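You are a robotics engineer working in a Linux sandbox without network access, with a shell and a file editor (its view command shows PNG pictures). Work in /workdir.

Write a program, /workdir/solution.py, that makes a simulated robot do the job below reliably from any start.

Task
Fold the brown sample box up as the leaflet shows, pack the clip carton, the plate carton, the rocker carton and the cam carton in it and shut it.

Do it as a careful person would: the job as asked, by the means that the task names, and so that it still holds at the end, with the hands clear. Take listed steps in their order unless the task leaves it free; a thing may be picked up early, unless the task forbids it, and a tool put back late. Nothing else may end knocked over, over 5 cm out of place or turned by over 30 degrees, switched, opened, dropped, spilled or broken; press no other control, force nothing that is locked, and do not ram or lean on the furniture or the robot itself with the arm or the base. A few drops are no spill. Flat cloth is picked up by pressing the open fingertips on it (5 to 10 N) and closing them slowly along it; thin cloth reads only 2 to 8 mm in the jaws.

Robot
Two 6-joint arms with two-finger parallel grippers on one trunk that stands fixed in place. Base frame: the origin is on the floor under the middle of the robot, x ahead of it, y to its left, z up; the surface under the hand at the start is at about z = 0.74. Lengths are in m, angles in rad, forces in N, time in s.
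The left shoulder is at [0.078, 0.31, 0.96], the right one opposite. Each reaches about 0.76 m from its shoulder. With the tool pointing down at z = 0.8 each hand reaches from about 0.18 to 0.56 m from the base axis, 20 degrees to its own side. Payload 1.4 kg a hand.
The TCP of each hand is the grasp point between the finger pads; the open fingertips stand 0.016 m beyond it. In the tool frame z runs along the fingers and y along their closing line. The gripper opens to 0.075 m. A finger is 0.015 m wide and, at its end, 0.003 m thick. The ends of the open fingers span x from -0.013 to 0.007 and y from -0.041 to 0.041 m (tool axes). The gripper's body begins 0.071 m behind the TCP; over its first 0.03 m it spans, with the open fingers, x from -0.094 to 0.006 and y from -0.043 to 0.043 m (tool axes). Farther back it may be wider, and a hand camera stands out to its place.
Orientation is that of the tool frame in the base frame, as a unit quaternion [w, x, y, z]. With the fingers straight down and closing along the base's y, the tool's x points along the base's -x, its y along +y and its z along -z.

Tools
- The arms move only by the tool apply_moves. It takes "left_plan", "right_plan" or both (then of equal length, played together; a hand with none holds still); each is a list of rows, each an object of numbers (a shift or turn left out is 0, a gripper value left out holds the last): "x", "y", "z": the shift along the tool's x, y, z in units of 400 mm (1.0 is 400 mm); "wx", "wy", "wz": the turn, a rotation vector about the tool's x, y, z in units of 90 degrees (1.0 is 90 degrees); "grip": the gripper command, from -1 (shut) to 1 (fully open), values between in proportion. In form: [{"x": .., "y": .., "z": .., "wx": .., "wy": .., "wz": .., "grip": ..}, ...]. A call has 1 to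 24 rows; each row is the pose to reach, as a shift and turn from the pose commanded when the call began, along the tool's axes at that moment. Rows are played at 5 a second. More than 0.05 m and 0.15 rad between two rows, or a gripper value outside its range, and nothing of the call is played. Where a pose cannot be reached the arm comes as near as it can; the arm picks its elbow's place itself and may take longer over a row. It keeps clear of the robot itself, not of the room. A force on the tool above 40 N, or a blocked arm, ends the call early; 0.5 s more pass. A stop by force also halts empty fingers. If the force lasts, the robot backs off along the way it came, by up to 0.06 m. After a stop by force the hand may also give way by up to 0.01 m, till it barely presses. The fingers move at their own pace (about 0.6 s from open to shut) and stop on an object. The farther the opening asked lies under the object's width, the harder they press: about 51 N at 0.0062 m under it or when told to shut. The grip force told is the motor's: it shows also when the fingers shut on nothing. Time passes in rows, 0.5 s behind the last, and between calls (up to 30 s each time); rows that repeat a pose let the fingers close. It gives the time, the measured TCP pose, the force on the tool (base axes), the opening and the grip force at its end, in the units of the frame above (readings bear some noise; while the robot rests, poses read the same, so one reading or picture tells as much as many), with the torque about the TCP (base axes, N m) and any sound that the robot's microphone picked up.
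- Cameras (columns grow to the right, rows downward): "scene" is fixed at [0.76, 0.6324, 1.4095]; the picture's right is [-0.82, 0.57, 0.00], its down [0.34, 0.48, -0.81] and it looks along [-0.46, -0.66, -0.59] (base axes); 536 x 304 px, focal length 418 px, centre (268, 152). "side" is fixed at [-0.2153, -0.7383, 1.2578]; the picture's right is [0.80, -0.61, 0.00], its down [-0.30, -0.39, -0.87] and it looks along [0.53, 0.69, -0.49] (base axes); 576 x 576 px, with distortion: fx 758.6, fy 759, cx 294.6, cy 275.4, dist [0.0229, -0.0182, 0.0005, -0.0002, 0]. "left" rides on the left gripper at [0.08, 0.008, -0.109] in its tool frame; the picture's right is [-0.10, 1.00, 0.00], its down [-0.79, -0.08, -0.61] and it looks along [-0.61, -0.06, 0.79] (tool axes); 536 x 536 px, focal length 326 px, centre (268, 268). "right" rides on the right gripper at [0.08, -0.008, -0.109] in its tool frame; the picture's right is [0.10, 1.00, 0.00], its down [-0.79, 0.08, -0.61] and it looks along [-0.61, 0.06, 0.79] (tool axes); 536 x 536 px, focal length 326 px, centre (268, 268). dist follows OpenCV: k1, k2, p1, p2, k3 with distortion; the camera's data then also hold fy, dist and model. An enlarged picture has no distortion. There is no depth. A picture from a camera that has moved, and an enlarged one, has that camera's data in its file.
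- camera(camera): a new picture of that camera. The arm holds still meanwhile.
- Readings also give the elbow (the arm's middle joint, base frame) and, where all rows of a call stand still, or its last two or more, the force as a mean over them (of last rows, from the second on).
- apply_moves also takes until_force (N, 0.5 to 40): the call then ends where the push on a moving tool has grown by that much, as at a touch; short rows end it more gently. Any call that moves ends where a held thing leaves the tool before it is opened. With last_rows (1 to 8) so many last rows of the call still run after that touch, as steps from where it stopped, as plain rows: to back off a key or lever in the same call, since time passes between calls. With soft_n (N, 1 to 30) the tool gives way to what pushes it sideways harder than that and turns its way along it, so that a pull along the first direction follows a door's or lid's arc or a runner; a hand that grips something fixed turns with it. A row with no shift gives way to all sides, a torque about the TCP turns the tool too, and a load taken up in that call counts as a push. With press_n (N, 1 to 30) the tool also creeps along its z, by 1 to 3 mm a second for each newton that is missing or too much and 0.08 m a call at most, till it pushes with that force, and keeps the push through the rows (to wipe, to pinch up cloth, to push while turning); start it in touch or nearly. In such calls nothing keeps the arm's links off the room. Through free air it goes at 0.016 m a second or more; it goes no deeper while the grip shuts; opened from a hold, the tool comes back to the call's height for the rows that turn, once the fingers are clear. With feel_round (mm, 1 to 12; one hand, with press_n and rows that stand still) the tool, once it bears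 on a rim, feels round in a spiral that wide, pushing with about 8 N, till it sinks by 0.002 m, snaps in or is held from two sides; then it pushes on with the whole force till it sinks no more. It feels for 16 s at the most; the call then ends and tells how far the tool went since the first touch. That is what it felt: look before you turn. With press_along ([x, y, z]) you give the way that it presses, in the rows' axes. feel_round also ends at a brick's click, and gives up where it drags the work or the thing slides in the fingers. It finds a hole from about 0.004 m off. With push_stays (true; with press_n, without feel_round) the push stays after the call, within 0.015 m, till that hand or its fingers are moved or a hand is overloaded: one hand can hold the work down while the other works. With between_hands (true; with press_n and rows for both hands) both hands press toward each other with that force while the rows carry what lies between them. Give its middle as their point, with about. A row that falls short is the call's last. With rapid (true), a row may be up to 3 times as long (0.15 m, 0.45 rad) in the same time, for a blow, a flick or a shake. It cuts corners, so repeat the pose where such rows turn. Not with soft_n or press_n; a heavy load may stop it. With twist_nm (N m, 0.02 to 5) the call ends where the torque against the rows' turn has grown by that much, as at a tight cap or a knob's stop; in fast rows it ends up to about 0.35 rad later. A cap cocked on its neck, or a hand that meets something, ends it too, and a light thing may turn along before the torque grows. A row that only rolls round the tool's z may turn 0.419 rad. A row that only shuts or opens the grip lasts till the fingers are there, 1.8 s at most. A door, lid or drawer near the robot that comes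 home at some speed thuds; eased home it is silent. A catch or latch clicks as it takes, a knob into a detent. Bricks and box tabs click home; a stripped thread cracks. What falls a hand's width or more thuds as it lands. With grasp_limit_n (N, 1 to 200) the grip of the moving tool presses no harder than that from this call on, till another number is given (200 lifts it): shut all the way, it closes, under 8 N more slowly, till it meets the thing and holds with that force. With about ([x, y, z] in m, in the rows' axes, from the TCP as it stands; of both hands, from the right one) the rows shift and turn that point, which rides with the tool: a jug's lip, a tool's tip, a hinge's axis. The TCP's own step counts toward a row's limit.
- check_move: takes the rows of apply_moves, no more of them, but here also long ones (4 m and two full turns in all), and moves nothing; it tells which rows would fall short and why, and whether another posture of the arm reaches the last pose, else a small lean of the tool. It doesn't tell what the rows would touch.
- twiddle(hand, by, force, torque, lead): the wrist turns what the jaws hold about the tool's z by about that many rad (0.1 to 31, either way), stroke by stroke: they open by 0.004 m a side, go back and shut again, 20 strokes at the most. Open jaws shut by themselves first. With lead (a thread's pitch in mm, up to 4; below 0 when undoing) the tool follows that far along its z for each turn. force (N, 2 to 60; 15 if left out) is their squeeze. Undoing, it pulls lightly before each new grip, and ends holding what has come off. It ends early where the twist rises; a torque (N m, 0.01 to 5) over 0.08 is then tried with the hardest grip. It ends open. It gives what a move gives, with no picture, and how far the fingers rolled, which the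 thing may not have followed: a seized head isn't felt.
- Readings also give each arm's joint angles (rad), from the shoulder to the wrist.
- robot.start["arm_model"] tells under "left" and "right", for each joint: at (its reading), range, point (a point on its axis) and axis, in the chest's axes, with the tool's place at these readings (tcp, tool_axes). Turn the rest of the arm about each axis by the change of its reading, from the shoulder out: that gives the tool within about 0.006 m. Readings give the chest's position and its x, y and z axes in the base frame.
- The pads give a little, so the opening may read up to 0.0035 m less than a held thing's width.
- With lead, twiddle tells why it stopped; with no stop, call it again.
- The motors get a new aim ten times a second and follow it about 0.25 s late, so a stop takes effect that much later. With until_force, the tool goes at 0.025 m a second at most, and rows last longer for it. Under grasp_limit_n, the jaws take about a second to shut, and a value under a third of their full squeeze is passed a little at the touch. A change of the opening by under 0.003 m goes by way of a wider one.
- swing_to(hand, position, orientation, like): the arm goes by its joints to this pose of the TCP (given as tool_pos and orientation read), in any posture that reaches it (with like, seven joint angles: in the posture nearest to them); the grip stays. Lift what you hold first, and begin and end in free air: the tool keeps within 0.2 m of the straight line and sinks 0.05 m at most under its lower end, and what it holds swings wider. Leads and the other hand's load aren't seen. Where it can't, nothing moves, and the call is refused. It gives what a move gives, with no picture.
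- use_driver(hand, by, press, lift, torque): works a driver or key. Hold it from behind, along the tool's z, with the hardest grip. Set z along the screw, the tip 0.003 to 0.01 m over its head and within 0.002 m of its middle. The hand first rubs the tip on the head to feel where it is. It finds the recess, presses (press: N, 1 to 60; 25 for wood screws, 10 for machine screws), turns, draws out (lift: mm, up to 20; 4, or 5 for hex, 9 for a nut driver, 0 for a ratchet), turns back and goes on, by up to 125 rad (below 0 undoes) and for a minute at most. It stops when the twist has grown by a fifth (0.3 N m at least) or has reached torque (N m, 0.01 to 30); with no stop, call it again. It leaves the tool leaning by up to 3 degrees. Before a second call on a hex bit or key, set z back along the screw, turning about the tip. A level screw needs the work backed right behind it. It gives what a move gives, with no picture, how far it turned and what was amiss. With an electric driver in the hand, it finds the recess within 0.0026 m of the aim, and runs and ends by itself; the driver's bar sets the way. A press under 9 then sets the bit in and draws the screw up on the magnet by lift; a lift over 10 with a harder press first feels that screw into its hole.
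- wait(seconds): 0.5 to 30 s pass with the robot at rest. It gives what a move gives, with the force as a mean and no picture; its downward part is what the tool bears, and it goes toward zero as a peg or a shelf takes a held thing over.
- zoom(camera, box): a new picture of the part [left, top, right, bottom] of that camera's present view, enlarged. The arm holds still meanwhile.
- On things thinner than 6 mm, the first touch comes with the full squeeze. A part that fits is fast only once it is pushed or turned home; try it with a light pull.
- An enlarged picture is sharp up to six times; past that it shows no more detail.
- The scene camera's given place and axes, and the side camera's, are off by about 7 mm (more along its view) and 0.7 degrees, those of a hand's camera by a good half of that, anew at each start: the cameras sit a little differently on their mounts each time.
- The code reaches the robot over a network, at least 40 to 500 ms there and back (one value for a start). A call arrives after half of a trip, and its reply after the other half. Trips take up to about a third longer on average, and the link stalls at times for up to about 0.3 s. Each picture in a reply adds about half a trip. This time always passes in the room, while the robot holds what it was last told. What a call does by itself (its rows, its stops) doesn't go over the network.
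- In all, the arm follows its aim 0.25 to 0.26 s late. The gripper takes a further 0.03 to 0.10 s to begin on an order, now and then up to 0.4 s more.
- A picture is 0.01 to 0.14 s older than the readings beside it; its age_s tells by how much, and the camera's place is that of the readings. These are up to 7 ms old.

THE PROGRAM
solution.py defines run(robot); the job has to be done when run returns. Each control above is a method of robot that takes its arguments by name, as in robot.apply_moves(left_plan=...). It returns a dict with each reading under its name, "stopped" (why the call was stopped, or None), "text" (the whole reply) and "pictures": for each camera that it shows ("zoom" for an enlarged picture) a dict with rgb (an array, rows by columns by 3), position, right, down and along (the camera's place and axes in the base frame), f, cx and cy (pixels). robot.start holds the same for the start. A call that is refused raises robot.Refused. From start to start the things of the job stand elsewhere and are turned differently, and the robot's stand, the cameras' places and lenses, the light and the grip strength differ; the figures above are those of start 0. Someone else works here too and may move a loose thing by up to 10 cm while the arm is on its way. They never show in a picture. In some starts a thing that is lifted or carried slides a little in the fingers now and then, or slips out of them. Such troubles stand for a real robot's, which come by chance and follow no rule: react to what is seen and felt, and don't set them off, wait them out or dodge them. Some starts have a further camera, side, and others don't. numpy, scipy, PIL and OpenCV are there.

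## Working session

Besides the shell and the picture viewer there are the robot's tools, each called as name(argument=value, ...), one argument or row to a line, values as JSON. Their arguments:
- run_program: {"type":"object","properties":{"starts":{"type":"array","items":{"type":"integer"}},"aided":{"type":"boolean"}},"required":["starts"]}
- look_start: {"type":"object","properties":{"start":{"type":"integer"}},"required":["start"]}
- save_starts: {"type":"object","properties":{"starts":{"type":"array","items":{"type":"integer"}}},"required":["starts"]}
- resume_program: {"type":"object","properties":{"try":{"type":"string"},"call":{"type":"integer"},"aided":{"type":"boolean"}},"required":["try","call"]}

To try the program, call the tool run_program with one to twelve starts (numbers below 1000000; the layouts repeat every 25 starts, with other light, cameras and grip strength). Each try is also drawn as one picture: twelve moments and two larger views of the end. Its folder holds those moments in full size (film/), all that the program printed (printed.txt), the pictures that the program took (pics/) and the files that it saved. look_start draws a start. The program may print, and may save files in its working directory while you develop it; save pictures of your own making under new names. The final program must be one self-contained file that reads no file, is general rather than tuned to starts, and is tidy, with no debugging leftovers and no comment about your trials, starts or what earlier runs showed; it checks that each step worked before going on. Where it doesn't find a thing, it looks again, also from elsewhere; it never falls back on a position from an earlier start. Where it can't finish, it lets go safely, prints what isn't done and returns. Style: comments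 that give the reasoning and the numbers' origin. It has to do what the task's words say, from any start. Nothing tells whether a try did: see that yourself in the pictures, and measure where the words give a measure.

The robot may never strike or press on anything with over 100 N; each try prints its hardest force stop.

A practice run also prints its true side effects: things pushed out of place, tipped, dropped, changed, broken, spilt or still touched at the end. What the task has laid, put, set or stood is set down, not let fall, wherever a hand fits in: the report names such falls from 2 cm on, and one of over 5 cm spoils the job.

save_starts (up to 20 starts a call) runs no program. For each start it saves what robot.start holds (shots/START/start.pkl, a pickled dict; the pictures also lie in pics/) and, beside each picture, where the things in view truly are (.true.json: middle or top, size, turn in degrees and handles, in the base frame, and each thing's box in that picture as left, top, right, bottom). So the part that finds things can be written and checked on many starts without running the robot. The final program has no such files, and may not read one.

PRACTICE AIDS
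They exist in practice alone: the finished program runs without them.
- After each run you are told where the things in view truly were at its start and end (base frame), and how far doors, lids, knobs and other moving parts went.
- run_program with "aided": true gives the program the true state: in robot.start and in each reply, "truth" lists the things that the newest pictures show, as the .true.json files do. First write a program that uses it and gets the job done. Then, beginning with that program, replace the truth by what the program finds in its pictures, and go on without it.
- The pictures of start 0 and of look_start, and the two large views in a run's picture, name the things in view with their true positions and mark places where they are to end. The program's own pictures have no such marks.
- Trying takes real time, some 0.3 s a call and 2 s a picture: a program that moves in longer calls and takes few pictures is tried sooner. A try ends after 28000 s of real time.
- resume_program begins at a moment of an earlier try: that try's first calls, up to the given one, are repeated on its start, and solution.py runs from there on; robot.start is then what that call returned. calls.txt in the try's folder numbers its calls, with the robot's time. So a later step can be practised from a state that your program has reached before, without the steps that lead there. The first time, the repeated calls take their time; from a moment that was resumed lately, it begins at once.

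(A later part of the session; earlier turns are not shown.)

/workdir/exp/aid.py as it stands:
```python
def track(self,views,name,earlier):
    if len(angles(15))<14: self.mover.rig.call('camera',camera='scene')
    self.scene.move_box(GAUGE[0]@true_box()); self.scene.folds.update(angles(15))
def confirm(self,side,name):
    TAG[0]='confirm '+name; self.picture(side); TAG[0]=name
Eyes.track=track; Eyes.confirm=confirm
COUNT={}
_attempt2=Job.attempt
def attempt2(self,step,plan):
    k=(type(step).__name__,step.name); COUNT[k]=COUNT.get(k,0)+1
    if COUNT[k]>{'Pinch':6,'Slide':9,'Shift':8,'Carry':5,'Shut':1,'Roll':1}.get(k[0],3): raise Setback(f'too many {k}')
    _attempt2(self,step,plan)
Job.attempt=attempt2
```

```bash
cd /workdir && cat src/70_job.py; echo ------; cat exp/dev.py exp/aid.py exp/state.py exp/x.py res.py
```

```text
# ---------------------------------------------------------------- doing a step

class Mover:
    """Takes the arms through free air."""

    def __init__(self, robot):
        self.rig, self.scene = Rig(robot), Scene()
        self.arms = self.rig.arms
        self.planner = Planner(self.arms, self.scene)

    def swing(self, side, goal):
        route = self.planner.route(side, goal)
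        if route is None:
            raise Setback(f"no clear way for the {side} arm")
        for q in route:
            self.rig.swing(side, q)

    def make_room(self, side, needed):
        """Take an arm aside if it is near these balls of the other one."""
        if between(self.arms[side].balls[None], needed)[0] < 0.04:
            rests = self.planner.rests(side)
            room = np.minimum(between(balls(side, rests, FULL_GAP), needed) - 0.03,
                              self.planner.free_room(side, rests, FULL_GAP))
            self.swing(side, rests[np.minimum(room, 0.03).argmax()])

    def sweep_of(self, side, frames, keys):
        """The balls of an arm on its way to these keys and at them."""
        q = joints_for(side, np.array([self.arms[side].pose] + [frame @ k.T for frame in frames for k in keys]))
        return balls(side, np.vstack([np.linspace(q[0], q[1], 5)[1:], q[2:]]), FULL_GAP)

    def approach(self, side, frame, first):
        if first.grip < self.arms[side].grip:
            self.rig.set_grip(side, first.grip)
        self.swing(side, self.arms[side].aim(frame, first))
        self.rig.set_grip(side, first.grip)

    def let_go(self):
        """After a stop: take the force off, open the jaws and lift the hands clear of the work."""
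        def gently(arm, T, gap):
            with contextlib.suppress(Setback):
                self.rig.play({arm.side: [(T, gap)]}, 12)

        low = [arm for arm in self.arms.values() if arm.pose[2, 3] < TABLE + 0.1]
        for arm in low:
            gently(arm, arm.reading, arm.grip)
        for arm in sorted(low, key=lambda arm: -arm.gap):
            gap = FULL_GAP if arm.gap > 6 else 12
            gently(arm, arm.command, gap)
            for _ in range(3):
                if arm.pose[2, 3] < TABLE + 0.08:
                    gently(arm, pose(p=Z * (TABLE + 0.11 - arm.pose[2, 3])) @ arm.command, gap)


class Hands:
    """Both hands at work on one step."""

    FRICTION = 0.45  # of card on this table

    def __init__(self, mover, eyes, step, plan):
        self.mover, self.rig, self.eyes, self.step, self.plan = mover, mover.rig, eyes, step, plan
        self.frame, self.side, self.helper, self.pressing = mover.scene.box, plan.side, OTHER[plan.side], {}

    def perform(self):
        frames = self.frame @ self.step.moves
        if self.plan.helps:
            self.mover.make_room(self.side, self.sweep(self.helper, self.plan.helps[0]))
            self.press(0)
        else:
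            self.mover.make_room(self.helper, self.mover.sweep_of(self.side, frames, [k for _, k in outline_of(self.plan.way)]))
        self.arrive(self.side, self.plan.way)
        self.step.run(self)
        if self.pressing:
            self.mover.make_room(self.side, self.sweep(self.helper, self.pressing[self.helper], "above"))
            self.let_up()

    def sweep(self, side, way, *phases):
        return self.mover.sweep_of(side, [self.frame], [k for phase, k in outline_of(way) if phase in phases or not phases])

    def arrive(self, side, way):
        self.mover.approach(side, self.frame, way.phases["above"][0])
        self.eyes.confirm(side, self.step.name)

    def go(self, phase, pace=25, **options):
        self.rig.go(self.frame, {self.side: self.plan.way.phases[phase]}, pace, **options)

    def swing(self, phase):
        self.mover.swing(self.side, self.rig.arms[self.side].aim(self.frame, self.plan.way.phases[phase][-1]))

    def expect_gap(self, least):
        if self.rig.arms[self.side].gap < least:
            raise Setback(f"the {self.step.name} is not in the jaws")

    def put_down(self, side, way):
        self.pressing[side], (down,) = way, way.phases["down"]
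        self.rig.go(self.frame, {side: [raised(down, 10)]})
        self.rig.go(self.frame, {side: [raised(down, 0), down._replace(force=down.force / 4), down]}, 6)

    def press(self, which):
        """The helping hand takes up one of its parts."""
        self.let_up()
        way = self.plan.helps[which]
        if which == 0:
            self.arrive(self.helper, way)
        else:
            self.mover.approach(self.helper, self.frame, way.phases["above"][0])
        self.put_down(self.helper, way)

    def let_up(self):
        keys = {side: [raised(way.phases["down"][0], height) for height in (0, 10)] + way.phases["above"]
                for side, way in self.pressing.items()}
        self.pressing = {}
        if keys:
            self.rig.go(self.frame, keys, 15)

    def dismiss(self, *phases):
        """The helping hand lets go and gets out of the way of these phases."""
        self.let_up()
        self.mover.make_room(self.helper, self.sweep(self.side, self.plan.way, *phases))

    def drag(self):
        self.put_down(self.side, self.plan.way)
        self.take_along({side: way.phases["down"][0] for side, way in self.pressing.items()})
        self.let_up()

    def take_along(self, downs):
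        """Keep to these keys while their frame makes the step's move.

        The soft arms trail by centimetres, so they are led by the friction to expect and then by what is still missing.
        """
        move = self.step.moves[-1]
        goals = {side: apply(move @ k.T, k.at) for side, k in downs.items()}
        leads = dict.fromkeys(downs, np.zeros(3))

        def along(side, part):
            k = downs[side]
            pull = -self.FRICTION * k.force[2] * unit(goals[side] - apply(k.T, k.at))
            return k._replace(T=pose(p=leads[side]) @ blend(np.eye(4), move, part) @ k.T, force=k.force + pull)

        for parts in (np.linspace(0, 1, 5), [1], [1], [1]):
            self.rig.go(self.frame, {side: [along(side, part) for part in parts] for side in downs}, 8)
            missing = {side: (goals[side] - apply(inv(self.frame) @ self.rig.arms[side].pose, k.at)) * (1, 1, 0)
                       for side, k in downs.items()}
            if not 0.003 < max(map(np.linalg.norm, missing.values())) < 0.05:
                break
            leads = {side: leads[side] + missing[side] for side in downs}
        self.frame = self.frame @ pose(p=-np.mean(list(missing.values()), 0)) @ move
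        self.rig.go(self.frame, {side: [k] for side, k in downs.items()}, 10)


# ---------------------------------------------------------------- where to put things

class Layout:
    """Finds places on the table for the box and the cartons."""

    BOX_PLACES = np.array([on_table(*place) for place in itertools.product(
        np.arange(0.26, 0.61, 0.02), np.arange(-0.3, 0.25, 0.03), range(-70, 31, 10))])[::2]
    CARTON_SPOTS = np.array([(x, y, TABLE) for x in np.arange(0.24, 0.62, 0.02) for y in np.arange(-0.3, 0.5, 0.02)])

    def __init__(self, planner):
        self.planner, self.scene = planner, planner.scene

    def is_free(self, boxes):
        """Whether the box would lie on the table and clear of all that is to stay as it is."""
        def placed(points):
            return points @ np.swapaxes(boxes[:, :3, :3], 1, 2) + boxes[:, None, :3, 3]

        ground, rim = self.scene.ground, placed(rim_points(np.eye(4), self.scene.folds)[::4])
        clear = np.minimum(ground.distance(rim), block_distance(rim, *BEAM)).min(1) > 0.008
        return clear & (ground.on_table(placed(np.outer((0.06, 0, -0.13), Y))) > (0.03, 0.05, 0.02)).all(1)

    def place_for(self, steps):
        """A place for the box at which the first of these steps can be done, and as many as may be after it."""
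        def merit(place, room_of):
            total, ease = 0, 1
            for step in steps:
                ease = min(ease, ramp(room_of(step, place), 0, 2.5 * ROOM_NEEDED) ** 3)
                total += ease
                if ease < 0.1:
                    break
            return total / (1 + np.dot(apart(self.scene.box, place), (1, 0.2)))

        def alone(step, place):
            rated = [self.planner.rate(step.choice, side, step, place, step.folds, step.keeps_off) for side in SIDES]
            return max([-1, *rated[0].room, *rated[1].room])

        # Planning the helping hand is slow, so it is left for the places that the working hand likes.
        steps = steps[:1] + list({step.name: step for step in steps[1:]}.values())
        places = self.BOX_PLACES[self.is_free(self.BOX_PLACES)]
        hopes, merits = np.array([merit(place, alone) for place in places]), np.zeros(len(places))
        for i in np.argsort(-hopes):
            if hopes[i] <= 1.1 * merits.max() or np.count_nonzero(merits > 0.7) > 20:
                break
            merits[i] = merit(places[i], lambda step, place: self.planner.plan(step, place).room)
        if not merits.any():
            raise Setback(f"the {steps[0].name} is out of reach wherever the box lies")
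        return places[merits.argmax()]

    def slide_toward(self, goal):
        """A slide that takes the box to a goal, or as far toward it as the hands can follow."""
        scene, options = self.scene, []
        for part in (1, 0.5, 0.25):
            kind = Shift if scene.folds["front wall"] > 80 else Slide
            step = kind(scene.folds, blend(np.eye(4), inv(scene.box) @ goal, part))
            options.append((step, self.planner.plan(step, scene.box)))
            if options[-1][1].room > ROOM_NEEDED:
                break
        return max(options, key=lambda option: option[1].room)

    def zone(self, step, plan, box):
        """Centres and radii of balls that fill the space which a step takes up just above the table."""
        parts = [(plan.side, plan.way)] + [(OTHER[plan.side], way) for way in plan.helps]
        keys = [(side, stacked([k for _, k in outline_of(way)])) for side, way in parts]
        centres = np.vstack([balls(side, joints_for(side, box @ move @ k.T), k.gap) for side, k in keys for move in step.moves])
        centres, radii = centres.reshape(-1, 3), np.tile(RADII, len(centres))
        if step.name == "box":
            rim = np.vstack([rim_points(box @ blend(*step.moves, part), step.folds)[::3] for part in np.linspace(0.25, 1, 4)])
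            centres, radii = np.vstack([centres, rim]), np.r_[radii, np.full(len(rim), -0.002)]
        low = centres[:, 2] - radii < TABLE + 0.03
        return centres[low], radii[low]

    def moves_of(self, name, merit_of):
        """Steps with their plans that take a carton to free spots on the table, the best spots first."""
        scene, spots = self.scene, self.CARTON_SPOTS
        source, others = scene.cartons[name], [(9, 9, 9)] + [T[:3, 3] for other, T in scene.cartons.items() if other != name]
        to_box = distance_to(footprint(folded(scene.box, scene.folds)))

        def room(points):
            return np.minimum.reduce([scene.ground.on_table(points), scene.ground.clearance(points),
                                      sample(to_box, cells_of(points)), cdist(points, others).min(1) - 0.035])

        spots = spots[room(spots) > 0.045]
        stretch = np.maximum(cdist(spots[:, :2], [base[:2] for base in ARM_BASE.values()]).min(1) - 0.45, 0)
        merits = merit_of(spots) + np.minimum(room(spots), 0.07) - stretch
        spots = [spots[i] for i in np.argsort(-merits)[:120:2] if np.isfinite(merits[i])]
        carries = (Carry(scene.folds, name, inv(scene.box) @ source, inv(scene.box) @ on_table(*spot[:2], yaw))
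                   for spot in spots for yaw in (0, -45, 45))
        drags = (Drag(scene.folds, name, inv(scene.box) @ source, inv(scene.box) @ pose(source[:3, :3], spot), scene.box)
                 for spot in sorted(spots, key=lambda spot: np.linalg.norm(spot - source[:3, 3]))
                 if room(np.linspace(source[:3, 3], spot, 12)[3:]).min() > 0.025)
        for step in itertools.chain(carries, drags):
            plan = self.planner.plan(step, scene.box)
            if plan.room > ROOM_NEEDED:
                yield step, plan

    def clearing(self, centres, radii):
        """A move for a carton that lies within these balls; None if there is none."""
        def merit_of(spots):
            room = (cdist(spots[:, :2], centres[:, :2]) - radii).min(1)
            return np.where(room > 0.045, np.minimum(room, 0.12), -np.inf)

        blocking = [name for name, carton in self.scene.cartons.items()
                    if name not in self.scene.packed and carton_distance(centres, radii, carton).min(initial=1) < 0.003]
        return next((move for name in blocking for move in self.moves_of(name, merit_of)), None)

    def packing(self):
        """The next move toward having all the cartons in the box."""
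        scene, packed = self.scene, self.scene.packed
        slots = [pose(p=np.array((*slot, CARD)) * MM) for slot in SLOTS]
        slots = [slot for slot in slots if all(apart(slot, carton)[0] > 0.035 for carton in packed.values())]

        def stowing(name, source):
            steps = [Carry(scene.folds, name, source, slot) for slot in slots]
            return min(((step, self.planner.plan(step, scene.box)) for step in steps), key=lambda move: move[1].cost)

        def nearness(spots):
            return -np.linalg.norm(spots - scene.box[:3, 3], axis=-1) / 2

        loose = sorted(scene.cartons.keys() - packed.keys(), key=lambda name: -nearness(scene.cartons[name][:3, 3]))
        for name in loose:
            step, plan = stowing(name, inv(scene.box) @ scene.cartons[name])
            if plan.room > ROOM_NEEDED:
                return step, plan
        for name in loose:
            for step, plan in self.moves_of(name, nearness):
                if isinstance(step, Drag) or stowing(name, step.target)[1].room > 2 * ROOM_NEEDED:
                    return step, plan
        raise Setback("out of reach: " + ", ".join(loose))


# ---------------------------------------------------------------- the job

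class Job:
    def __init__(self, robot):
        self.mover = Mover(robot)
        self.scene, self.planner = self.mover.scene, self.mover.planner
        self.eyes, self.layout = Eyes(self.mover), Layout(self.planner)
        self.goals = {}

    def choose(self):
        """The next step and its plan; None if the job is done."""
        scene, steps = self.scene, agenda(self.scene.folds)
        if not steps:
            return None
        move = steps[0], self.planner.plan(steps[0], scene.box)
        if move[1].room < ROOM_NEEDED:
            if steps[0].name not in self.goals:
                self.goals[steps[0].name] = self.layout.place_for(steps)
            place = self.goals[steps[0].name]
            if np.dot(apart(place, scene.box), (1, 0.1)) > 0.008 or move[1].room < 0:
                move = self.layout.slide_toward(place)
        if move[1].room < 0:
< truncated lines 302-424 >
...PPRYb/TdQ+B7DlkMH9t0GTPuVrxTu2N9nl5HqUCiOEhOk0zUioVh3PEJpUjWzb6TAB6jlTfPLrUnHXA2m9E/BeinwUieE8hUUoZ+XE2qcNZX/wcw7lF8UvsFtLxeR/kMx/mJZCFF9dF5116vwl83mwgeo5U3z/c6dR/O5cFwomL00UT01VyykKxEattE9qBPT5JGCecuMYplau+AltfrKKdJBvy2q465hZF8p3DWzZ5NCI/RypvnSU6VYsyaDieahz4qR1+tI3ac5ftQhZ8iaWiPnITTlmhFn9oHouX1OkorUNgr5PzwyKV/3Wz7hPAYrbx5XubUcvI60tlquBFHP+0A3YdR75wjV6G1cyzdA66M/c9TpKndsT6vVLej9MAxgq3xiV56183elxAeo5U3z1ud2oZ+2Q0n2o/vW4O+Ok/SLc1wppssPXHOxzYRXi4KL7WvQqsv1+0oDdHi+tbNliaEx2jlzXOtUyfQL6fRyhdJOvqpFfrLaOmG3DZU8xlMQt7Sk9p3o9W3JZ2jhFo36zkvG5bHaOXNc3Moy9LS0trSFr2TA0fqir7qB7p9n4UqFFqBU/tptPqJpHSUYOtmPedlQ/IYrXx57gkVoFd6oY37w42Gi2QSA/nnmLZo9ZZo/eR0lEDrZj3nZUPyGK0Ezw0rz/q8Xmj5gqTuAf91s+7zUvAodHnJ/7wUPAoJCQkJCQkJCQkJCQkJCQkJCQkJCQkJCQkJCQkJCQkJCQkJCQkJCQkJCQkJCQkJCQkJCQkJCQkJCQkJCQkJCQkJCQkJCQkJCQkJCQkJCQkJCQkJCQkJCQldblqcl+L6WfTMoofnN35m4uhnHnr88UXjG41v3D/l14vGX122aPCinP5XDGx0xcCnr5i3aPzDv+n18nepKYn+3EJCQkJCQkJCQkJCQkJCQkJCQkJCQkJCQkJCQkJCQkJCQkJCQkJCQkJCQkJCQkJCQkJCQkJCQkJCQkJCQkJCQkJCQkJCQkJCQkJCQkJCQkJCQkJCQkJCQkJCQkJCQkJCQkJCQkJCQkJCQkJCQkJCQkJCQkJCQkJCQkJCQkJCQkJCQkJCQkJCQkJCQkJCQkJCQkJCQkJCQkJCQkJCQkJCQkJCQkJCQkJCQkJCQkJCQkJCQkJCQkJCQkJCQkJCQkJCQkJCQkJCQkJCQkJCQkKRaLRluGWQpb+lj6WXpdBSYOnZACrAkXrhiP1x5OH4BIluA6HLU2MsQy39wFpXi9mSY7nJ0tbS2tLSkmVp3gDKwpFa44g34chmfIJCfJKh+ESJbhOhy0VjwVMfSzeLEYy1sjS1pFsuknPkNDlJTpDaBtIJHO00jnqRpOMTtMInMeIT9cEnG5vw9hG6tDXaUoSsYLK0szQD2+dBWg05RPaTz8husoNsI1sbSNtwtN046n4cvQaf4jxJxydqh0/WE59QpBehyDTaMsDSHemgleUqyzl46WGyD6RtJpxUkNVkFXmdLCfLGkjLcbRVO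GoFjr4Zn2IfPk0tfP0qfLocfMoBgnOhMDUO1V0P0JNlSbOcIkfA1DZiJ+vIm6ScLCDzyAtkOplMSsmkBlIpjjYdR52Ho5fjU6zDp9mGT3WEnCJp+JQ5+LSD8KkT3W5Cl4pGWHoh77ayNLKcRDbYQzaR9WQlWUjmkmlkIikhxWQ4GUwGkvvIvQ2k+3C0wThqMY4+EZ9iLj7NSnyqTfh0h5BdGuHTGvGpRyS87YQuBRVZuiLpZlhOk2pk4CokhHJSRqaSCWQUOOtLCkgXYia5pANpT7IbSO1xtFwctQuO3hefYhQ+zVR8qv/f3vnHVHVm/f4UKvaS4yVBUJEhyIzC+bH3ftbaTrVoS2mNogMirzh6JSPoNVJjWinyqliMM7Rej28GTUxVgg5OatsoRqGNYSKMRqOXxh9gaEyqzTXCS8McE4nXtsaXcm29X0Dk1+HHYdOzPfLsTzJ/TOU8a53ne9aPffZ5VjGsq4KVjehIg2H1bFhv9vsneb7J0hcgHobrv6Cz+xpR8jgf4I9QK6yBruZBYQ7obRJP4CC28GNqpUc+opUekwWrTsDq0bBiFqxZCqtyYd0BWHkW1rr5Fw6H9QtkbS4ZkAw9UY/VrYjgt1HtVnAJaoJc1AcpPJedHMUhHMitdJ+a6Q7dohtUT3U+oh6r3cKqzVi9lQJhSRQsmgvLMmHhTlhaAYtvI5pb4UEiPDH7vZQ8j6xA3zZND9Jb0Mv9kz/lIvR5a1AHx3McomcQP6K7dBtq+4rOUSVV0Ak6Rp/TZz7gc6x0AitWYuWvYMFtWPKIgmBVHKxbDCu3wNpPYfUNbuEgeDEX3pj9fkqeN5br8XqUHqC7Ud2e5kNciIo3HdWvncM5gB9QI7R1ESoroyN0gPaQiwppB22nAh+wHSsVYsU9WPkILKiEJfWw6AEFwDo7rEyHtYWw+jSsd3MAPImHR2a/p5LniRXQxG/0J/wdX+ZT/DFv49W8kJkjEb+/R41wjaoRSQ/TXmhtC71H6yiTVtIfKZ2W+oB0rLQSK67DyltgwV5YcgIWXYNl3yOeR8LShbB4Gyw/BQ++4yf8G3gkY7mkiwzk9igovAk1bRnv5TxeyYmoA0JQfTehGq5GrXCAdtJmeocyaAnNp9fpVSJSyEF2H+DASoQVX8fKS2DBO7BkJyw6BsvqYGErhcDaRFidB+vL4EUTVB4Fr2RdLmknCz3aNFQp30Ebx/mvnMPLUOVGI4Lfp2/oAiLmQfqQ3qcs6CuRZlIcRVEYTaDxFEgvkcUHvISVxmPFMKwcBwsSYUkWLPoQlp2Ahd+gEw2CxfGwPAceHIcn36FimQbP5D0WSba+QI9Fp+lGji+DPjbyUp7FU9nC/0KMrKRS1MGbUCckUzwi6lSyQnP3xC1xRZwTleILUe4DvsBK57DiLXFPWGDBVFgSD4syYZkLFlbC0n+RBVbPgvUb4UUZvHFzEDxbYPr7KzGbVF3VrXoLerVTyPM50MjveQo/Rkf3FZ2kj9HvrUPUnIP4GYZo6hbXxJfisNgt8sW7Yq3IFH/yAZlY6V2suBsrfwkL3CIQ1sTBqiWwbjusPAlrG+kxTYH1S+HFXnhTyy1shXfyW6GxzUp9th6uP+QbfBr9Wh5y/SwovA293EVUu0WUh+p3HqrhyRRADeIsNLYDeksRrwmbiBShwiqCfYAVK0Vixdew8lpYcBiWNIgAWKXAugxYWQRrL8LqNqh8FrzIgzen4dVDDoeH8hv+scs6/W3UrL/wbf4nH+Jt6Nnike8fQysX6DPaTe9ROmqCGApG/D4nDopckSZYhIuftbvaTe2qdkGr1s74gGqsdBUr3tV+1sJhQRosOQiL3CIY1sXDyvdg7Wew+g5i+VR4sRLeHIJXt/kXngYv5dNaY5U0ZPJgVOI1/CkX8mpORN9m4UZExM9Q526gVPR3Eai/68VRsVWkIpKOE83aZa1CK9Fc2jYtR1uvZfuA9VhpG1YswcqXtWZtHCxJhUVHRT3q8whYmQprXbD6IioWC7xIhDeF8KoGVXkwvEwz/b2WmEGWPlefgjrla67gIt7ACzmOg9BpfoW8vxuaWUyEqvdHcV7sQUXMYrxoQEQt0Qq01doibbZm06K0yVqYD5iMlWxYcRFWLoAF1VqDNh4WZcKy8+JHEQZLF8Pi3bD8K3SfQfBkITwqgmdfo16ZAk/l/ZWxSIpu01/WG/ksl/AWTmfmEL5PdejfipD7U6GbidQiKsWfUQVHihbUC8VarpaqaVqo1qa61ZtqrVqjXvIBNVjpJlZsU0OxeiqsKIY1LVokLPszLGwRE2FtKqwugvV1dJ9C4E06vCqBd438MjxNMf39lviaLH0Ous0HXMvHeSev4QSO5Fb6hirpY/Rw6cj/YVD4lyJfvIWe71utDBE0DdE0UGuC5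k6qxeou9QM1T831AXlYaRdWPImVm9RAWJEGa8q0bzUrrMuHlS2I5TNhdR6sr4QXrRQJj9bAs+Pw8AE6zzkyko85UhHbAvU7XMUHOJcXsx11ShO6tlLaThno4yJQpVRCPwmowa+jPshGrRCsNapV0Fq+ukpNUmepdjVGjfYBMVhpFlZchZWLYUGjGgxrsmHVddTmCbCyEhVLBKzOgPWl8KIJ9YodXuXCuyq+w4HwVt5DHFus1d9ALf4D1yHOfcSZHM/h/D2y/Al0butoHsWg0zyPOuAtKPyqtk/L0GK1h4iiJYiqKapTDVFblWblllKv1PmAeqzUrLQqIVg5BRaUwJKHaiys2qddhcrfgqXn0X3GwPJ18OAEPPmewuFVJrw7Di9/QE3+hvwN/5hima7pr+hNqFaLEetS0KMF8B2qpoO0iZaQQsFUj34uBVXKdehoOXo+t3paLVTTEVED1EblolKmHFBcyg6lwAfswEoHsOJFpVEJgAXpsOQ06vMoWLYPsdwKS/eIehEMy5fAg4Pw5A4FwKsUeFcML5v4FXi8zPT3XeI7FujT9J/4Bp9iF6rWuTyJH9A1OkYfUibNocnkFkdFJjrNb1EPZEDhTWoZquJExO8mpRp626xkKPOVVxVFsfsABSvNx4qbsXK10oR4nghrylCbR8G6EtTlkbD2qHCLybA+E14cgzcPaBI8WwMPT8HTn3ia/F5/DLFaj9dD9Rau4SOcz0vZiVq8EbHvAL1PyRRHAXRObBUsWtDXZaNKcUNPG1ERW9Q6pVTZpCRDd1blnvOKs9JZ7gMqsdI9pxWrJmP1UlQvFlizEVa5UbFkw8oWjWHxOREA65PhxQF404ia3Anv8uFlDbdwKLyWZ2uNFZbpqh6kN/AZ3scbeB5H8SOqRxW7k7LQt4VRgzgoUsV4cUErQG/3EHVBHjTVhlqhCNFUUQKUs84dzhSnzRnqDPYBoVgpBSuedQZg9QxYcVFpU2bBqtOoy2fDygvaeFh8UDSIMHiQBU9OwKNHFAXvNsDLM9zAQfBaVitjhUX6b/U25O+TvJNX8SwO4bt0kQ7TZlSzdgqksyJX2ESDVqylacFaDarfRMTwi6iKU5UIpd65FZprdlQ4XI4cR7YPyMFKFY5mhw0r1zsjYIULKrfAqkJ0n8Gwslhr0Gyw+qwIhAdL4MlheHSXQuDdKnh5Et628W/hudnvvcQ3JOpT9Ad8mT/hbcjlDg7k21RJe+kdSqSpqMUPizQxTlRruZpNa1RL0OOFoEopgrYmKpWIqC2OYkeqI9ThttfaL/mAWrvbHooVix0tjhRULhNhSREqlhBYVqI2qjZYWq2Ng9WHUZNPhRfvwJtKuk2B8G4pvPwE3j7gKfDc7Pde4guy9Nl6iO7m81zMOZzE0dyKvF5GhZRBM8lK18QO1OLN6OVStUCtSs1V7eg0S1EjREDhCc7riKzBjip7vj3JbrdH+wA7Vsq3V9mDsfJ1RwJUHgFrStF92mFdlRoIS0u0ZtTkO8Q1YYUXGfCmDF61UjQ8zIGn59nNIfBcfhM0FlihC1Tjd/gfvJezOYEn8X36io7QFuT4OLLQl2KtCBeXUeVqWpNarKaoAWo1ej0FVUoKFL4c8bsQumu0ldlctgIf4MJKjTY7VnXbl0PlKahYFFhUrQTAumK1SdVg7WUtHJZ/KSzwYgm8OQKv7tMkeJgNT//BdzgInsvfeI4F0nSb/oRvcgXv4kzUqxO4mc7RAXqP5lMU3UO+TxE/axXaai0UtXi+6lQblQNKMjrNrahSsqHwjXaLvdSWbLParsSV+4ArcVasVmqzYGW3PRsVy1Z0n8mwqlFxwsIaNRTWVmg/aymw/p6IgifvwaNz1EwT4GEmPK2Ax0/YJp9AHBMko+P8ib/m4/wXXsGCg/gOatc9tI5epzC6JXaL18Rd5P5FWpt6Ul2FWvyislmxK2fRaRajSimEwl22CNvWuOZYV2y2D3DFNsdujYtAPLcglgejLrc5zzrtsOoiavJVsLJNXQSL72qvwfpbIgyerINHlXSHguDhCnh6HB7/hK4z2fT3X/Lrs0CP0h9yLX/KH6Afs7OFb1EFuSiTXqUJdEXkC5u4qbm02ZobdUCS2qqUofq1Kjuczej7qlCllELhCXHZsVUzkmZE+4CkGVUzsmMToPJSVCxV9lRHs2OH0wqrypRWJQlWutXZsPimZoP1V8QEeJIJjyroFlng4VJ4+ik8fshR8nugMcHbekTHXZW/8xZezNP5Md2gE+jRVhLReDon3hWR4qq2TbNpN9Vd6iy1GTXBfOUeavEKR6gjH3V4MmJ4duzGGaXTrdPLf/frY51eOn0jVL41Lhl1eb491FGBmvyecz4sa1Zmwcqbqg0WX9UiYf05MR6erIRHJ+DZY5oOL7fA2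/Y7KxHw3uz3X/Lrk6hP1u9zDf+N8/gPHNNxV+UY7aA/kkKBVIm+LVRc0HK0KK1W/UC1q7cUl/KqcgWVigu1eJK9DHV4M2J46fSE31XFRPuAqpiE35VOr5rRHGtF95mEmtyFauWK81VYdkuxw8paNQoWX9BCYX2lCIQnf4RHxzrurMTAyzx4W8P35TO2Y4QEPVxv4Ut8iHN5IUfzI6qjz2k7pZODXqIvRKawimptvTYZHWeeGqPWKzsURal0hjpzHLWoVFzoNF2xSTOs06G96OioX5+E6KoY6/SkGa5YrIxqpdae4wh1VjoVWFavxMDKGnUyLK7WrLD+C/ESPEmHR5/Ds0dP7x7KZ2zHEm/oYf00/hkV0FKyk4XKxZ9EsDijZWth2iU1V41W65QCdJzlzmBntuOSPdpeYCtHpRI9o/x3iLFRFh9c0HkMVkO1Uh5XYIu2X7JnO4Kd5eg6C5Q6JRpWXlLDYPEZLRjWl/e5eyifsR17vJga93z3UD5jOzZ5kTQ+8N1D+YztWMb/NT743UP5jK3EnzU+1N1D+YytpB3/1PhQdw/lM7aSbvxR44PdPZTP2Er64n8aH7jrlM/YSjzxYmhcPmMrGRj/17h8xlYyMJ0zZv1Z4/IZW8lg9Jwx658al8/YSgaj/4xZ/9J4gnzGVjIoA82Y9ReNJ0SP5jO2k+XdwxeO5YPOmH3+Nd4RyQ0/Y7sQmesQqrQWDtcTTN8TyWjSNUV54Bmzz7/Gn+rcy2ds7fCqAN711XiY/obpuyIZPXpOUR5sxuxIfyPhI3XLOC4ZgL5TlAefMev9b918o/L2CC7rcYln+k9RHnzGrHe/We5SeTsjVa9HRfeg63kV+dtliSc8T1EeasbscM+e2Njjd8sj/WWnp79rv4fSRft/b1d4ewSXZ1BI+jLwFOWhZ8wOfYZQQo/zJ0b+C31Pf9eu6M5TJzpft1Ph7RFcniUk6cngU5SHnjE7+Flwrl7nCI38pBVPf9dek3SeHtT5ul01SoI8E07Si6GmKA9nxuxAZ3pu7HMe3MhPzPL0d501Sfaz1+2uUVyjdrbnctP3R2KU4UxRHs6MWU9nMy/vc66nkZMPPf1d5/mG5c9et+d5hxsNn9HchDj+Gz1eqtzvGd4U5eHNmO19xn5Cv/OZjZxg6+nvOs+pLXj2ur3PrR35Wfsb+a+ox2ukyl8Ihj9FebgzZrtmpUz0cM6+kZPIPf1d53nj0c9et+/5497NTLmADqSNpvDvpcpfKLyZojz8GbPdKu85L8XYRAlPf9c1N6LrdfvPkRh69tVEZKrFqMlc6D6kyl88vJ2i7M2M2c395l4Zmwzk6e+65v90vW7/eUB9Zxg2PZ1He/XpbPEvRcuwVW72bklGgvdTlL2ZMds9mbNzfqGxCW+e/q5rjlvX6/ac6zbQpM6Rq9zs3ZKMhJFMUR7+jFnPkznNndRpROVm75bEe0Y6RXm4M2Y9x+3hxvEcQzM9PU/qNKZys/dL4j0jn6I8vBmznuvv4dbjtYZmenqa1GlU5Wbvl8R7jExRHs6MWc/3UYZ7X8VuaKZn/zssxlVu9n5JvMfYFOXhzJj1dD98uPfHXYZmeva9Uz4aKjd7vyTeYnyK8tAzZj19rznc7zmvDPtfDj2pczRUniM17neMxhTloWbMeno+ZbjPq7gMzfTs/eSKcZXP4mVS437H6ExRHmrGbP/nDIf73GGSoZmePZ9ANK7yxzSV46XG/Y7RmqI8+IzZ/s+LD/f5cauhmZ7dT5IbV/lFaiQLajmzd0ziLaM3RXmwGbP9f/cz3N8BVQ37Xw48qXM0VL6bjqGG+xcFSY37GT2//zE+RXmwX7D1/R3mcH/PmRBtZKZn1y87jao8FbVbEZ2kOrpPZu+ZxDs8f/8z8inKg+lx6N/XD3CKhIGzKkZH5WE0k9Ipjz5GFfeN1LifMfj3P8/rCUHeXMZVXil+FBEUTxm0nUrRe5q9ZxLvGN73P8/nSW/DvYyp/C3xZ3FeWCiG5qEPd6GOM3vPJN7g/fc//qhxIyq/rllFitgj6kUwarcltIkOSo37FSP9/sffND5SlWfg0/2tFol67ahwi8lPZzGbvWsSbzD6/Y//aHwkKnersajRyrQWjXvNYjZ71yTeMDrf/zzfPWf35Z3KPf3ms30Wc6bUuF8xet//PP9xvP0avso9/3a/M5KbvWsSb3hbj+i4q/L3Ufj+xx80PlyVezqDpTuSm71rEm9I1Cfr97mG/8Z5/AeO6birMvLvf0ZL452vYuT85sFffSiV9z9Lq/cpLGbvmsQbEvTwfpM3P6ftI54QMXqa7DxFvOt/R1frg6u875mI/U/TMnvXJN7gjxOUR+MaWOW9z7b1fCqi2bsm8QZ/0LgvK5aeZ5QPfLqt2bsm8QZ/0Hi3Kkf79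fqqvHvWxMCnlLf3nWbvmsQb/Enjo3/1VnnXzKCBpk10951m75rEG8a2xnuqvHP220BTg3r3nWbvmsQbXiyNj8SC7hmenqe/eeo7zd41iTf4v8b7//LCWzvaJ3l6muI5cN9p9q5JvMH/Nd6t1JH/Zd9pzEP1nWbvmsQbXhyNG7naIzk8GEbf2Tnl0Oxdk3iD1Hj71btaGXpardm7JvEGqfH2a6i+s3vqeOe9FbN3TeINUuOd10B95xXnq4pLudXn3orZuybxBqnxzqt/31lrz3GEOis93lsxe9ck3iA13nV1953lcQW26EHvrZi9axJvkBrvury5t2L2rkm8QWq86xrevZXOasXsXZN4g9R41zX0d/rd1YrZuybxBqnx7muw7/R7Vytm75rEG6TGu6+BvtPvX62YvWsSb5Aa73n17zs9Vytm75rEG6TGe17DrVbM3jWJN0iN97yGV624pcb9Cqnx3tfg1UrXcytm75rEG6TGe19DP7fygVorNe5XSI33vgZ+bkVRdij1Soyah67T7F2TeIPUeN+r73Mrl+zZjmBnObrOAqVOica7cElq3K8Y2xofaA6cjOMvEv6j8ZFPLxxsruFA8zxlPf7i8Oto3Fd6NEq7ngeayyzvq7wojP65tb7Uo1Ha9dx35nnSjKp+J8PJ++P+zKifP+5TPRqlU8+9ccU2I4b3P+FTfs/pr4zmHAnrdF/r0Sidei7vxZU4K3wq9XhSs3xexR8ZvXlAVVChr/VolE49F/TChU6zEVVK4QAn7svnDv2N0ZnrFoFY3gwV+lqPRunUc7S9J3ZUYPmow4Md2QNOTjF71yTeYHQ+pxsZ3YJYnoy6/IrP9WiULj1f6kEt4ncoclQxqpSUASZgmb1rEm8Y6ZxlRalHTX7dsRwqL4RWGqFAl8/1aJQuPWf3IMfhclQ4mtFpbkWVEuFxkqHZuybxhix9th6iu/k8F3MOJ3F0x52VMnSdGTSTrHRN7BAsmlGtpGqBWhWytV1tQubOUCKUSmcCVJ6NiqUK6kuCCn2tR6N06TnY2U0oqrAU5w7nWXSaCvws8jCR1uxdk3hHoj6l487KJ7wNXaeDA/k2KvK99A4l0lRyo1pJE+NENTK0TWtEtk5HTV6HnU9VJkLlKahYiqG8UMTzWp/r0Shdei7vQaXzivOe04qeIxn5qhRVikXtO1nc7D2TeMcidJ1tfINP8k5ehYo8hO/SRTpMm1Gt2CmQzopcYRMNyNBpWjBq8kJkbQs6TxdUHoGKZSt00gz1uaBCX+vRKN167kZRXlXmI35vRt9RjU4zBP7mQeFNapSWgXz2rRYpzzv0M5bpKiryBj7D+3gDz+MofoRq5QTtpCyKpzBqEAdFqhgvLiBLz9YeImPnIa61IYMXQQkKus+zUF4KFBjqcz0apVvPBc/YgU/vAaUM/jUqAajM0vGpPo0YHqUt1/Zp1zWrkOeP+xur9Xg9VG/hGj7C+ahWnBzEjVRNB+h9SkbfGUDnxFbU5C3I0tlarOZGTNsIlVtQsZQimydDK1blHhRY6XM9GqVbz3XPqFduKc1KK+K3Ex12LqqzGtThsYjh+7Sr2jjxlviz1LjfsUCfpv+EauUUu3gNz+VJ/ICu0TH6kDJpDk1GTX5UZIpI8S0ydYYWpTVB5XnI4CHoPquhkc1Q3nwoUPG5Ho3SrefoZ8Qgds9Sk9RVar5arFapjWow8lc2fL8OhSeIfFEpNe53LNM1/RW9ic9yMedyCsdxAN9BJD9Im1CTKxRM9WIPMrRVXEcsWw6Vu5G9C5HF7WqA2gjVlUF9LqjQ13o0Sreec5+Rp36g7oK6TyJ+N6mB6LTTUKWVoQ63Iobniy9Fi9S437FWf0Ofov/AdXycP+JMjudw/p7qUJO7aB3Noxiy0Hlk6LfEOHEVKs9AxfIQCiiBIlKQ0UPUVqjvFlToaz0apVvPl55Ro9aqN1F/t6mhmqalarnoti9oLeg0U/AeVELhE+WcZT8kVbfpgfodruIDiOSL2Y6avIkuUCltpwx0nhH0I3Y3H5l6HGJ5CTL3bC1Ya0QmL0ZGXwXlzYICY3yuR6P01HPYUyYjT9ng3yJtNeJ3iVatNWjj0Y9kIpedFz+KMCKpcT8kS5+jh+sPuBaRfCdq8gSO5Fb6hirpY8qjdJpJYdSCLJ2PWG5FXV6G3U+DEgJRm9dAdcVQ3wdQoa/1aJSees5+ynotR9umuaDuCu2y1owa3CZS0XUfFfXCgk/7TEqVGvdLUhDJX9YbUZOX8BZOZ+YQvo965SQV0XvYVaKJUHklsnUKus8WZO9iZPFUZPNQrQ3KuwkF1vhcj0bpqeczT6mGb1e1m9pd7WctHPE7TeSKg+KccItgVG3x+MS/JzXul2Tpc1GTP+SvuYKLeAMvROcZxP+ir+gY7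aYNtBgqD0PFch4ZOxM7P140QA0liOerobrZUF8UVOhrPRqlp56DRSdWEYpPsU28hk/zWrFDHBZnRYMIoMnovuehcsvDp97s3ZKMjDRd1YN1N9fwp1zIqzmRo9nCjXSRPkPvuQGxfCYytYXqkbW3InvbUJs3I5tXQHUuqC8HKvS1Ho3SU89/ekomlP0uqrLdUPeX4hridyA+3XE0h5agA9+O6u2k1Lifsk5/W5+m/8K3+Z98iLfxSo7nqfyY7qD3/Ayx/D1k6Xhk62ByI3MfRAZPQzwPFz9DdTehvgtQoa/1aJSeei5/yheoyM6JK+KWuIf620pTyQ6/kymTNuGzXooepU5q3G9Zqc9G5/mQb/Bp/pjzeBnP4incBpVfRMVShCydgWytIGsHUAMy+GFk8rVQ3GtQXiQUaPW5Ho3SW8+dvESBNJ4mIHZHIXrPpETE7yx6nz6kg3QCn/dv6L7UuB+TinrFqrdwLZ/ivZzDS/n3UPljakRdfhJZejuy9RJk7TgoIBDx/Bqy+WGoLh/qWwsV+lqPRumtZ3sHDnyKiV6l12k+fM2gd2gz7aQD+JRXI4I3USuFsNn7JDHCAj1WD0JVfpnL+K+8ESqfhYrFgu6zDlm6FNl6E7J2MrK3HVncCp3cg+quQH2VUKGv9WiU3npe2kE6/ZFWwsd1qM62UCHtpcOI39V0DfnsewriSGapcb8mS09EVR6gf4fe8zhUnoOKJR7dZxDfR5a+gN0+iKz9PrL3EmTxmVBbFFQ3AeoLhAp9rUej9NZzQQfbaQeU7aI9iN1HqAyf7ItUj0z2gAI4nO2cwOlS435Ohj5Xj9KfcBNUXoaKJQ/dZyLHcQi3IlPXIaIdw+7vRAZ/B5l8CRT3OpRHUKDD53o0Sm89f9bB5/DvBFVA2+dQodXTbbpLjxC/J+E9iOfFvIa3SI37PSv0eP03UPl3qFhOofvcxqt5ITJ0JKL598jY16DzE8jge6GPLVDcOihvJRSY7nM9GqW3nuueUk836Bb8bEZ32UqB+HRHsZPncgpnci7v5BKp8ReA5VB5FCoWN7rP03yIC3kDMnQCMnU4B/ADZO56ZPBKZPIjUNweKK8QCtxugh6N0lPPj57SSo/Jgs/zBMTuaHagI5mHvmQN9P0RH0AFd1Zq/IVgBSqWaeg+W/gG/5M/5SJk6DXI1PHI2JOw/4+QwW9DIV9BcZVQ3gko8HMT9GiU3nruJIan49MsoO0EToK6V+ETns8uLoa+q/Cpb5Qaf0HIQPcZq1v1h3wblXkFMvRORLJMZOy5yNxRyOCBqNDvQ3F3oLwbUKAZejRKbz0v7OAP+Cwv5RXwNRs99zb4vY+PoGo7y3V8hx/wy6bvjWS0yNIX6Koerv/Cbv4aO3wcmfoj6HwNFDAPqnBAI5OguCC28GMo0Aw9GqW3nnM7yEPO+oD/wrvQcRfzJ3ySz+BTfgNd+A8ciPfDZvrOSEaTVH02apZgRPNGZOkq6LwYWTsf2XsVtJEEtc2C6uxQX4wpejRKbz0f6uBv/HdUZ8eRu/7B59F33+AGbuGf+BV9CvQ9R08xfVcko8tK/W1E8yn6y/oDZOo6xPNTyNz7kMG3QWnZUNwKKG8xFGiGHo3SW8+XOqiBrmuRuW7CXzdqkzYO0kPxSdf0N/CZzzJ9RySjzzo9DR2oDVk6UP8BGfsGVHAGGfwTKG0vFPcXKG8LFGiGHo3SW88tHdyHrh8ibj/hID0En+7f4jMej7ptmb7W9L2Q/HpkIUPPgc6n6K/oP0EHDVD6ZSjtH1DccSjv71CgGXo0Sm89h4FwfbIeoUdB2TZdoFJL1BdB3atN3wGJL8hCpn4DGXsaMneQ3gZ1uKG2m1BdLdRXY4IejdJXz2+ABKj6bUTtZGSvFbIyGYOsRUxbgMytQhdToLQg/QlU9xDqu2+CHo0i9SwZiNVQ+iLoYzbUZoPqoqC+yVCh1KPkRSMLakuD6hZAfYlQodSjRCKRSCQSiUQikUgkEolEIpFIJBKJRCKRSCQSiUQikUgkEolEIpFIJBKJRCKRSCQSiUQikUgkEolEIpFIJBKJRCKRSCQSiUQikUgkEsmLx4H/snRe+/99//8seuXddWuy313373n7V+1f//L68cmW/7V//X9z7V+635b8UvLLyS/v2r8+9T/m/eWdcefzA/7f/30z7vZ/Xfkfdz45//Q1LJu/fXL06L/9Z9f//2bXv+v674ce/e+1m65+/ezf974evFme9J8fhJW73/T837v/Xbux6wOKgvLWrnl3zab9H+9f/9+LArJf2/8fuzttDVwfmpqa+ocnuDr+J9mCP5j3yqb1aVm/vfN/3ty/C/9q1/41mzdr/x98w61j')))
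def _bearings(self):
    s=self.scene; s.box,s.folds,s.cartons=STATE['box'],STATE['folds'],STATE['cartons']; s.ground=Ground.__new__(Ground); CALLS[0]=348; SEEN.update(s.folds); PHASE_SEEN.update(s.folds)
    vars(s.ground).update({k:np.float32(v) if isinstance(v,np.ndarray) else v for k,v in STATE['ground'].items()})
    for h,a in self.arms.items(): a.set_errors(STATE['errors'][h])
def main(job):
    job.eyes.get_bearings()
    for p in ('raise','over','tuck','push'): FILM['Roll.'+p]=('scene',(0,76,40),0.2)
    job.attempt(*job.choose())
"""res.py run call: write exp/state.py with what the program knew at that call"""
from off import *
import base64,zlib
run,call=sys.argv[1],int(sys.argv[2]); S={}
for r in records(run):
    if r['kind']=='cal': S['errors']=r['errors']; S['ground']={k:np.float16(np.minimum(v,.2)) if isinstance(v,np.ndarray) else v for k,v in r['ground'].items()}
    if r.get('call',1e9)<=call: S.update({k:r[k] for k in('box','folds','cartons')})
open('exp/state.py','w').write(f'''import base64,zlib
STATE=pickle.loads(zlib.decompress(base64.b64decode({base64.b64encode(zlib.compress(pickle.dumps(S)))!r})))
def _bearings(self):
    s=self.scene; s.box,s.folds,s.cartons=STATE['box'],STATE['folds'],STATE['cartons']; s.ground=Ground.__new__(Ground); CALLS[0]={call}; SEEN.update(s.folds); PHASE_SEEN.update(s.folds)
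    vars(s.ground).update({{k:np.float32(v) if isinstance(v,np.ndarray) else v for k,v in STATE['ground'].items()}})
    for h,a in self.arms.items(): a.set_errors(STATE['errors'][h])
''')
```

```bash
cd /workdir && cat off.py lg.py mont.py t23.py; cat mock.py | head -80
```

```text
"""offline harness: rebuild views of a run"""
import os
os.environ['OMP_NUM_THREADS']='1'; os.environ['OPENBLAS_NUM_THREADS']='1'
import sys,glob,pickle,time
for f in sorted(glob.glob('/workdir/src/*.py')): exec(compile(open(f).read(),f,'exec'))
np.set_printoptions(precision=3,suppress=True,linewidth=200)
def load(run):
    d=sorted(glob.glob(f'/workdir/runs/{run}*'))[-1]; D=pickle.load(open(d+'/shots.pkl','rb'))
    class R: start=D['start']
    job=Job(R); job.arms=job.mover.arms; views=[]
    for s in D['shots']:
        if s['cam'] not in SIDES or s['zoom']: continue
        for h,a in job.arms.items(): a.reading,a.gap=s['read'][h]; a.q=joints_for(h,a.reading)
        v=View(job.arms[s['cam']],job.arms[OTHER[s['cam']]],s['pic']); v.rgb=s['pic']['rgb']; v.truth=s['truth']; v.t=s['t']; v.shot=s; views.append(v)
    return job,views,D
def draw(v,solids,pts=None,text=''):
    im=(v.rgb[...,::-1]*(0.5+0.5*v.free[...,None])).astype(np.uint8)[:400].copy()
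    for c in solids: cv2.polylines(im,[(v.pixels(c[len(c)//2:])*16).astype(np.int32)],True,(0,255,255),1,cv2.LINE_AA,4)
    if pts is not None:
        for p in pts: cv2.circle(im,tuple(p.round().astype(int).tolist()),1,(0,0,255),-1)
    cv2.putText(im,text,(3,392),0,.7,(255,255,255),2); return im
def sheet(ims,n,w=None):
    if w: ims=[cv2.resize(i,(w,i.shape[0]*w//i.shape[1]),interpolation=cv2.INTER_AREA) for i in ims]
    ims=ims+[ims[0]*0]*(-len(ims)%n); cv2.imwrite('/workdir/v/m.png',np.vstack([np.hstack(ims[i:i+n]) for i in range(0,len(ims),n)]))
def loadcal(run):
    job,views,D=load(run); E,job.scene.box=pickle.load(open(f'/workdir/v/err_{run}.pkl','rb'))
    for h,a in job.arms.items(): a.set_errors(E[h])
    for v in views: v.camera=v.arm.camera_pose(v.q)
    return job,views,D
SURVEYS='054_start4 054_start5 054_start6 054_start9 054_start12 054_start16 054_start18 054_start21 053_start22'.split()
def topmap(views,ground=None,k=2):
    ch=[from_above(views,lambda v:v.rgb[...,c]) for c in (2,1,0)]
    im=np.dstack([m.sum(0)/np.maximum(s.sum(0),1) for m,s in ch]).astype(np.uint8)
    im=cv2.resize(im,None,fx=k,fy=k)
    if ground is not None:
        for m,c in ((ground.inside>0,(0,255,0)),(ground.to_clutter==0,(0,0,255))):
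            cs,_=cv2.findContours(cv2.resize(m.astype(np.uint8),None,fx=k,fy=k,interpolation=0),cv2.RETR_LIST,cv2.CHAIN_APPROX_NONE); cv2.drawContours(im,cs,-1,c,1)
        for f,L in ground.leaflets: poly(im,apply(f,[(0,-L/2,0),(0,L/2,0),(.03,0,0)]),(255,0,255),k)
    return im
def poly(im,p,c,k=2): cv2.polylines(im,[(((cells_of(np.array(p))+.5)*k-.5)*16).astype(np.int32)],True,c,1,cv2.LINE_AA,4)
def upright(im,text='',k=2):
    im=im[50*k:220*k,60*k:300*k][::-1,::-1].copy(); cv2.putText(im,text,(3,18),0,.6,(0,255,255),2); return im
def records(run):
    d=sorted(glob.glob(f'/workdir/runs/{run}'))[-1]; f=open(d+'/shots.pkl','rb')
    while True:
        try: yield pickle.load(f)
        except (EOFError,pickle.UnpicklingError): return
"""lg.py run [pattern]: one line a step; phases for steps that match the pattern"""
import sys,glob,re
for d in sorted(glob.glob(f'runs/{sys.argv[1]}')):
    print('=====',d); pat=sys.argv[2] if len(sys.argv)>2 else None
    for b in re.split(r'\n(?=#|GAVE|end|DONE|Trace)',open(d+'/log.txt').read()):
        L=b.strip().split('\n')
        if pat:
            if re.search(pat,L[0]): print('\n'.join(l for l in L if len(sys.argv)<4 or not l.startswith('    ') or re.search(sys.argv[3],l)))
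        elif L[0].startswith('Trace'): print(b[-700:])
        elif L[0].startswith('box'): print(L[0][:20])
        else: print(re.sub(r' cam .*?(?= to |$)','',L[0]),*[l.strip()[:70 if 'SETB' in l else 200] for l in L[1:] if not l.startswith('    ') and 'NOTE stopped' not in l])
import sys,glob,cv2,numpy as np,os
d=sorted(glob.glob('runs/'+(sys.argv[1] if len(sys.argv)>1 and sys.argv[1]!='-' else '')+'*'),key=lambda s:int(s[5:].split('_')[0]))[-1]
pat=sys.argv[2] if len(sys.argv)>2 else ''
fs=[f for f in sorted(glob.glob(d+'/pics/*'+pat.replace('sq','zoom')+'.png')) if '/000_' not in f]
if pat=='sq': fs=[f for f in fs if (lambda s:abs(s[0]-s[1])<20)(cv2.imread(f).shape)]
fs=(eval('fs['+sys.argv[3]+']') if ':' in sys.argv[3] else [fs[int(i)] for i in sys.argv[3].split(',')]) if len(sys.argv)>3 else fs[-8:]
w=int(sys.argv[4]) if len(sys.argv)>4 else 330; n=min(len(fs),1340//w)
ims=[]
for f in fs:
    im=cv2.imread(f); im=cv2.resize(im,(w,im.shape[0]*w//im.shape[1]),interpolation=cv2.INTER_AREA); cv2.putText(im,os.path.basename(f)[:-4],(3,14),0,.5,(0,255,255),1); ims.append(im)
h=max(i.shape[0] for i in ims); ims=[np.pad(i,((0,h-i.shape[0]),(0,0),(0,0))) for i in ims]; ims+=[ims[0]*0]*(-len(ims)%n)
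cv2.imwrite('v/m.png',np.vstack([np.hstack(ims[i:i+n]) for i in range(0,len(ims),n)])); print(d,len(fs))
"""dry run of the whole job's planning"""
from off import *
def describe(w):
    R=list(w.phases.values())[1][0].T; return f'cam {bearing(R[:,0]):.0f} lean {math.acos(-R[2,2]*.99999)/DEG:.0f}'
for run in sys.argv[1:]:
    run=[r for r in SURVEYS if r.endswith('start'+run)][0]
    job,views,D=loadcal(run); sc=job.scene; T=views[-1].truth; t0=time.time()
    sc.cartons={n:on_table(*T[n]['centre'][:2],T[n]['yaw']) for n in CARTON_COLOURS}
    sc.ground=Ground(views[:26],sc.box,folded(sc.box,FLAT)+[apply(c,CARTON_CORNERS) for c in sc.cartons.values()])
    out=[f'## {run} {place_of(sc.box).round(2)}']
    for i in range(50):
        t=time.time()
        try: m=job.choose()
        except Setback as e: out.append('SETBACK '+str(e)); break
        if m is None: break
        step,plan=m; sc.folds.update(step.result); x=''
        if step.name=='box': sc.move_box(sc.box@step.moves[-1]); x='(%.2f %.2f %.0f)'%tuple(place_of(sc.box))
        elif step.name in sc.cartons: sc.cartons[step.name]=sc.box@step.target; x='IN' if step.name in sc.packed else '(%.2f %.2f)'%tuple(place_of(sc.cartons[step.name])[:2])
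        n=type(step).__name__
        out.append(f"{n if n in('Slide','Shift','Drag','Roll','Shut','LiftLid') else ''}{'' if n in('Slide','Shift','Roll','Shut','LiftLid') else step.name[:4] if 'carton' in step.name else ''.join(w[0] for w in step.name.split())}{x}:{plan.side[0]}{plan.room/MM:.0f}"+(f'[{time.time()-t:.0f}s]' if time.time()-t>3 else ''))
    print(*out,f'total {time.time()-t0:.0f}s',flush=True)
"""dry run without physics: readings follow commands"""
import sys,os,pickle,runpy,time
os.makedirs('/tmp/mock',exist_ok=True); start=int(sys.argv[1]) if len(sys.argv)>1 else 11
S=pickle.load(open(f'/workdir/shots/{start}/start.pkl','rb')); os.chdir('/tmp/mock')
G={}; exec(compile(open('/workdir/solution.py').read(),'solution.py','exec'),G); globals().update({k:v for k,v in G.items() if k in('np','pose','rot','Rotation','math')})
class R:
    class Refused(Exception): pass
    def __init__(s):
        s.start=S; s.r={k:v for k,v in S.items() if k!='pictures'}; s.r['text']='time'; s.r['stopped']=None
    def T(s,h): w,*x=s.r[h+'_orientation']; return pose(Rotation.from_quat([*x,w]).as_matrix(),s.r[h+'_tool_pos'])
    def set(s,h,T): q=Rotation.from_matrix(T[:3,:3]).as_quat(); s.r[h+'_orientation']=[q[3],*q[:3]]; s.r[h+'_tool_pos']=T[:3,3]
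    def apply_moves(s,**a):
        for h in('left','right'):
            if h+'_plan' in a:
                r=a[h+'_plan'][-1]; s.set(h,s.T(h)@pose(rot(np.array([r['wx'],r['wy'],r['wz']])*math.pi/2),np.array([r['x'],r['y'],r['z']])*.4)); s.r[h+'_opening']=(r['grip']+1)*.0375; s.r['time']+=len(a[h+'_plan'])*.2+.7
        return dict(s.r)
    def swing_to(s,hand,position,orientation,like): s.r[hand+'_tool_pos']=position; s.r[hand+'_orientation']=orientation; s.r['time']+=1.4; return dict(s.r)
    def camera(s,camera): return dict(s.r,pictures={camera:S['pictures'][camera]})
    def zoom(s,camera,box): return dict(s.r,pictures={'zoom':S['pictures'][camera]})
    def wait(s,seconds): return dict(s.r)
if 'tlook' in G:
    def tl(job):
        if not hasattr(job,'x'): job.x=1; job.scene.folds.update(eval(sys.argv[2]) if len(sys.argv)>2 else {}); job.scene.box=G['on_table'](*eval(sys.argv[3])) if len(sys.argv)>3 else G['on_table'](.326,-.135,-1)
    G['tlook']=tl
t=time.time(); G['run'](R()); print('cpu',time.time()-t); os.system("grep -v '^   ' log.txt")
```

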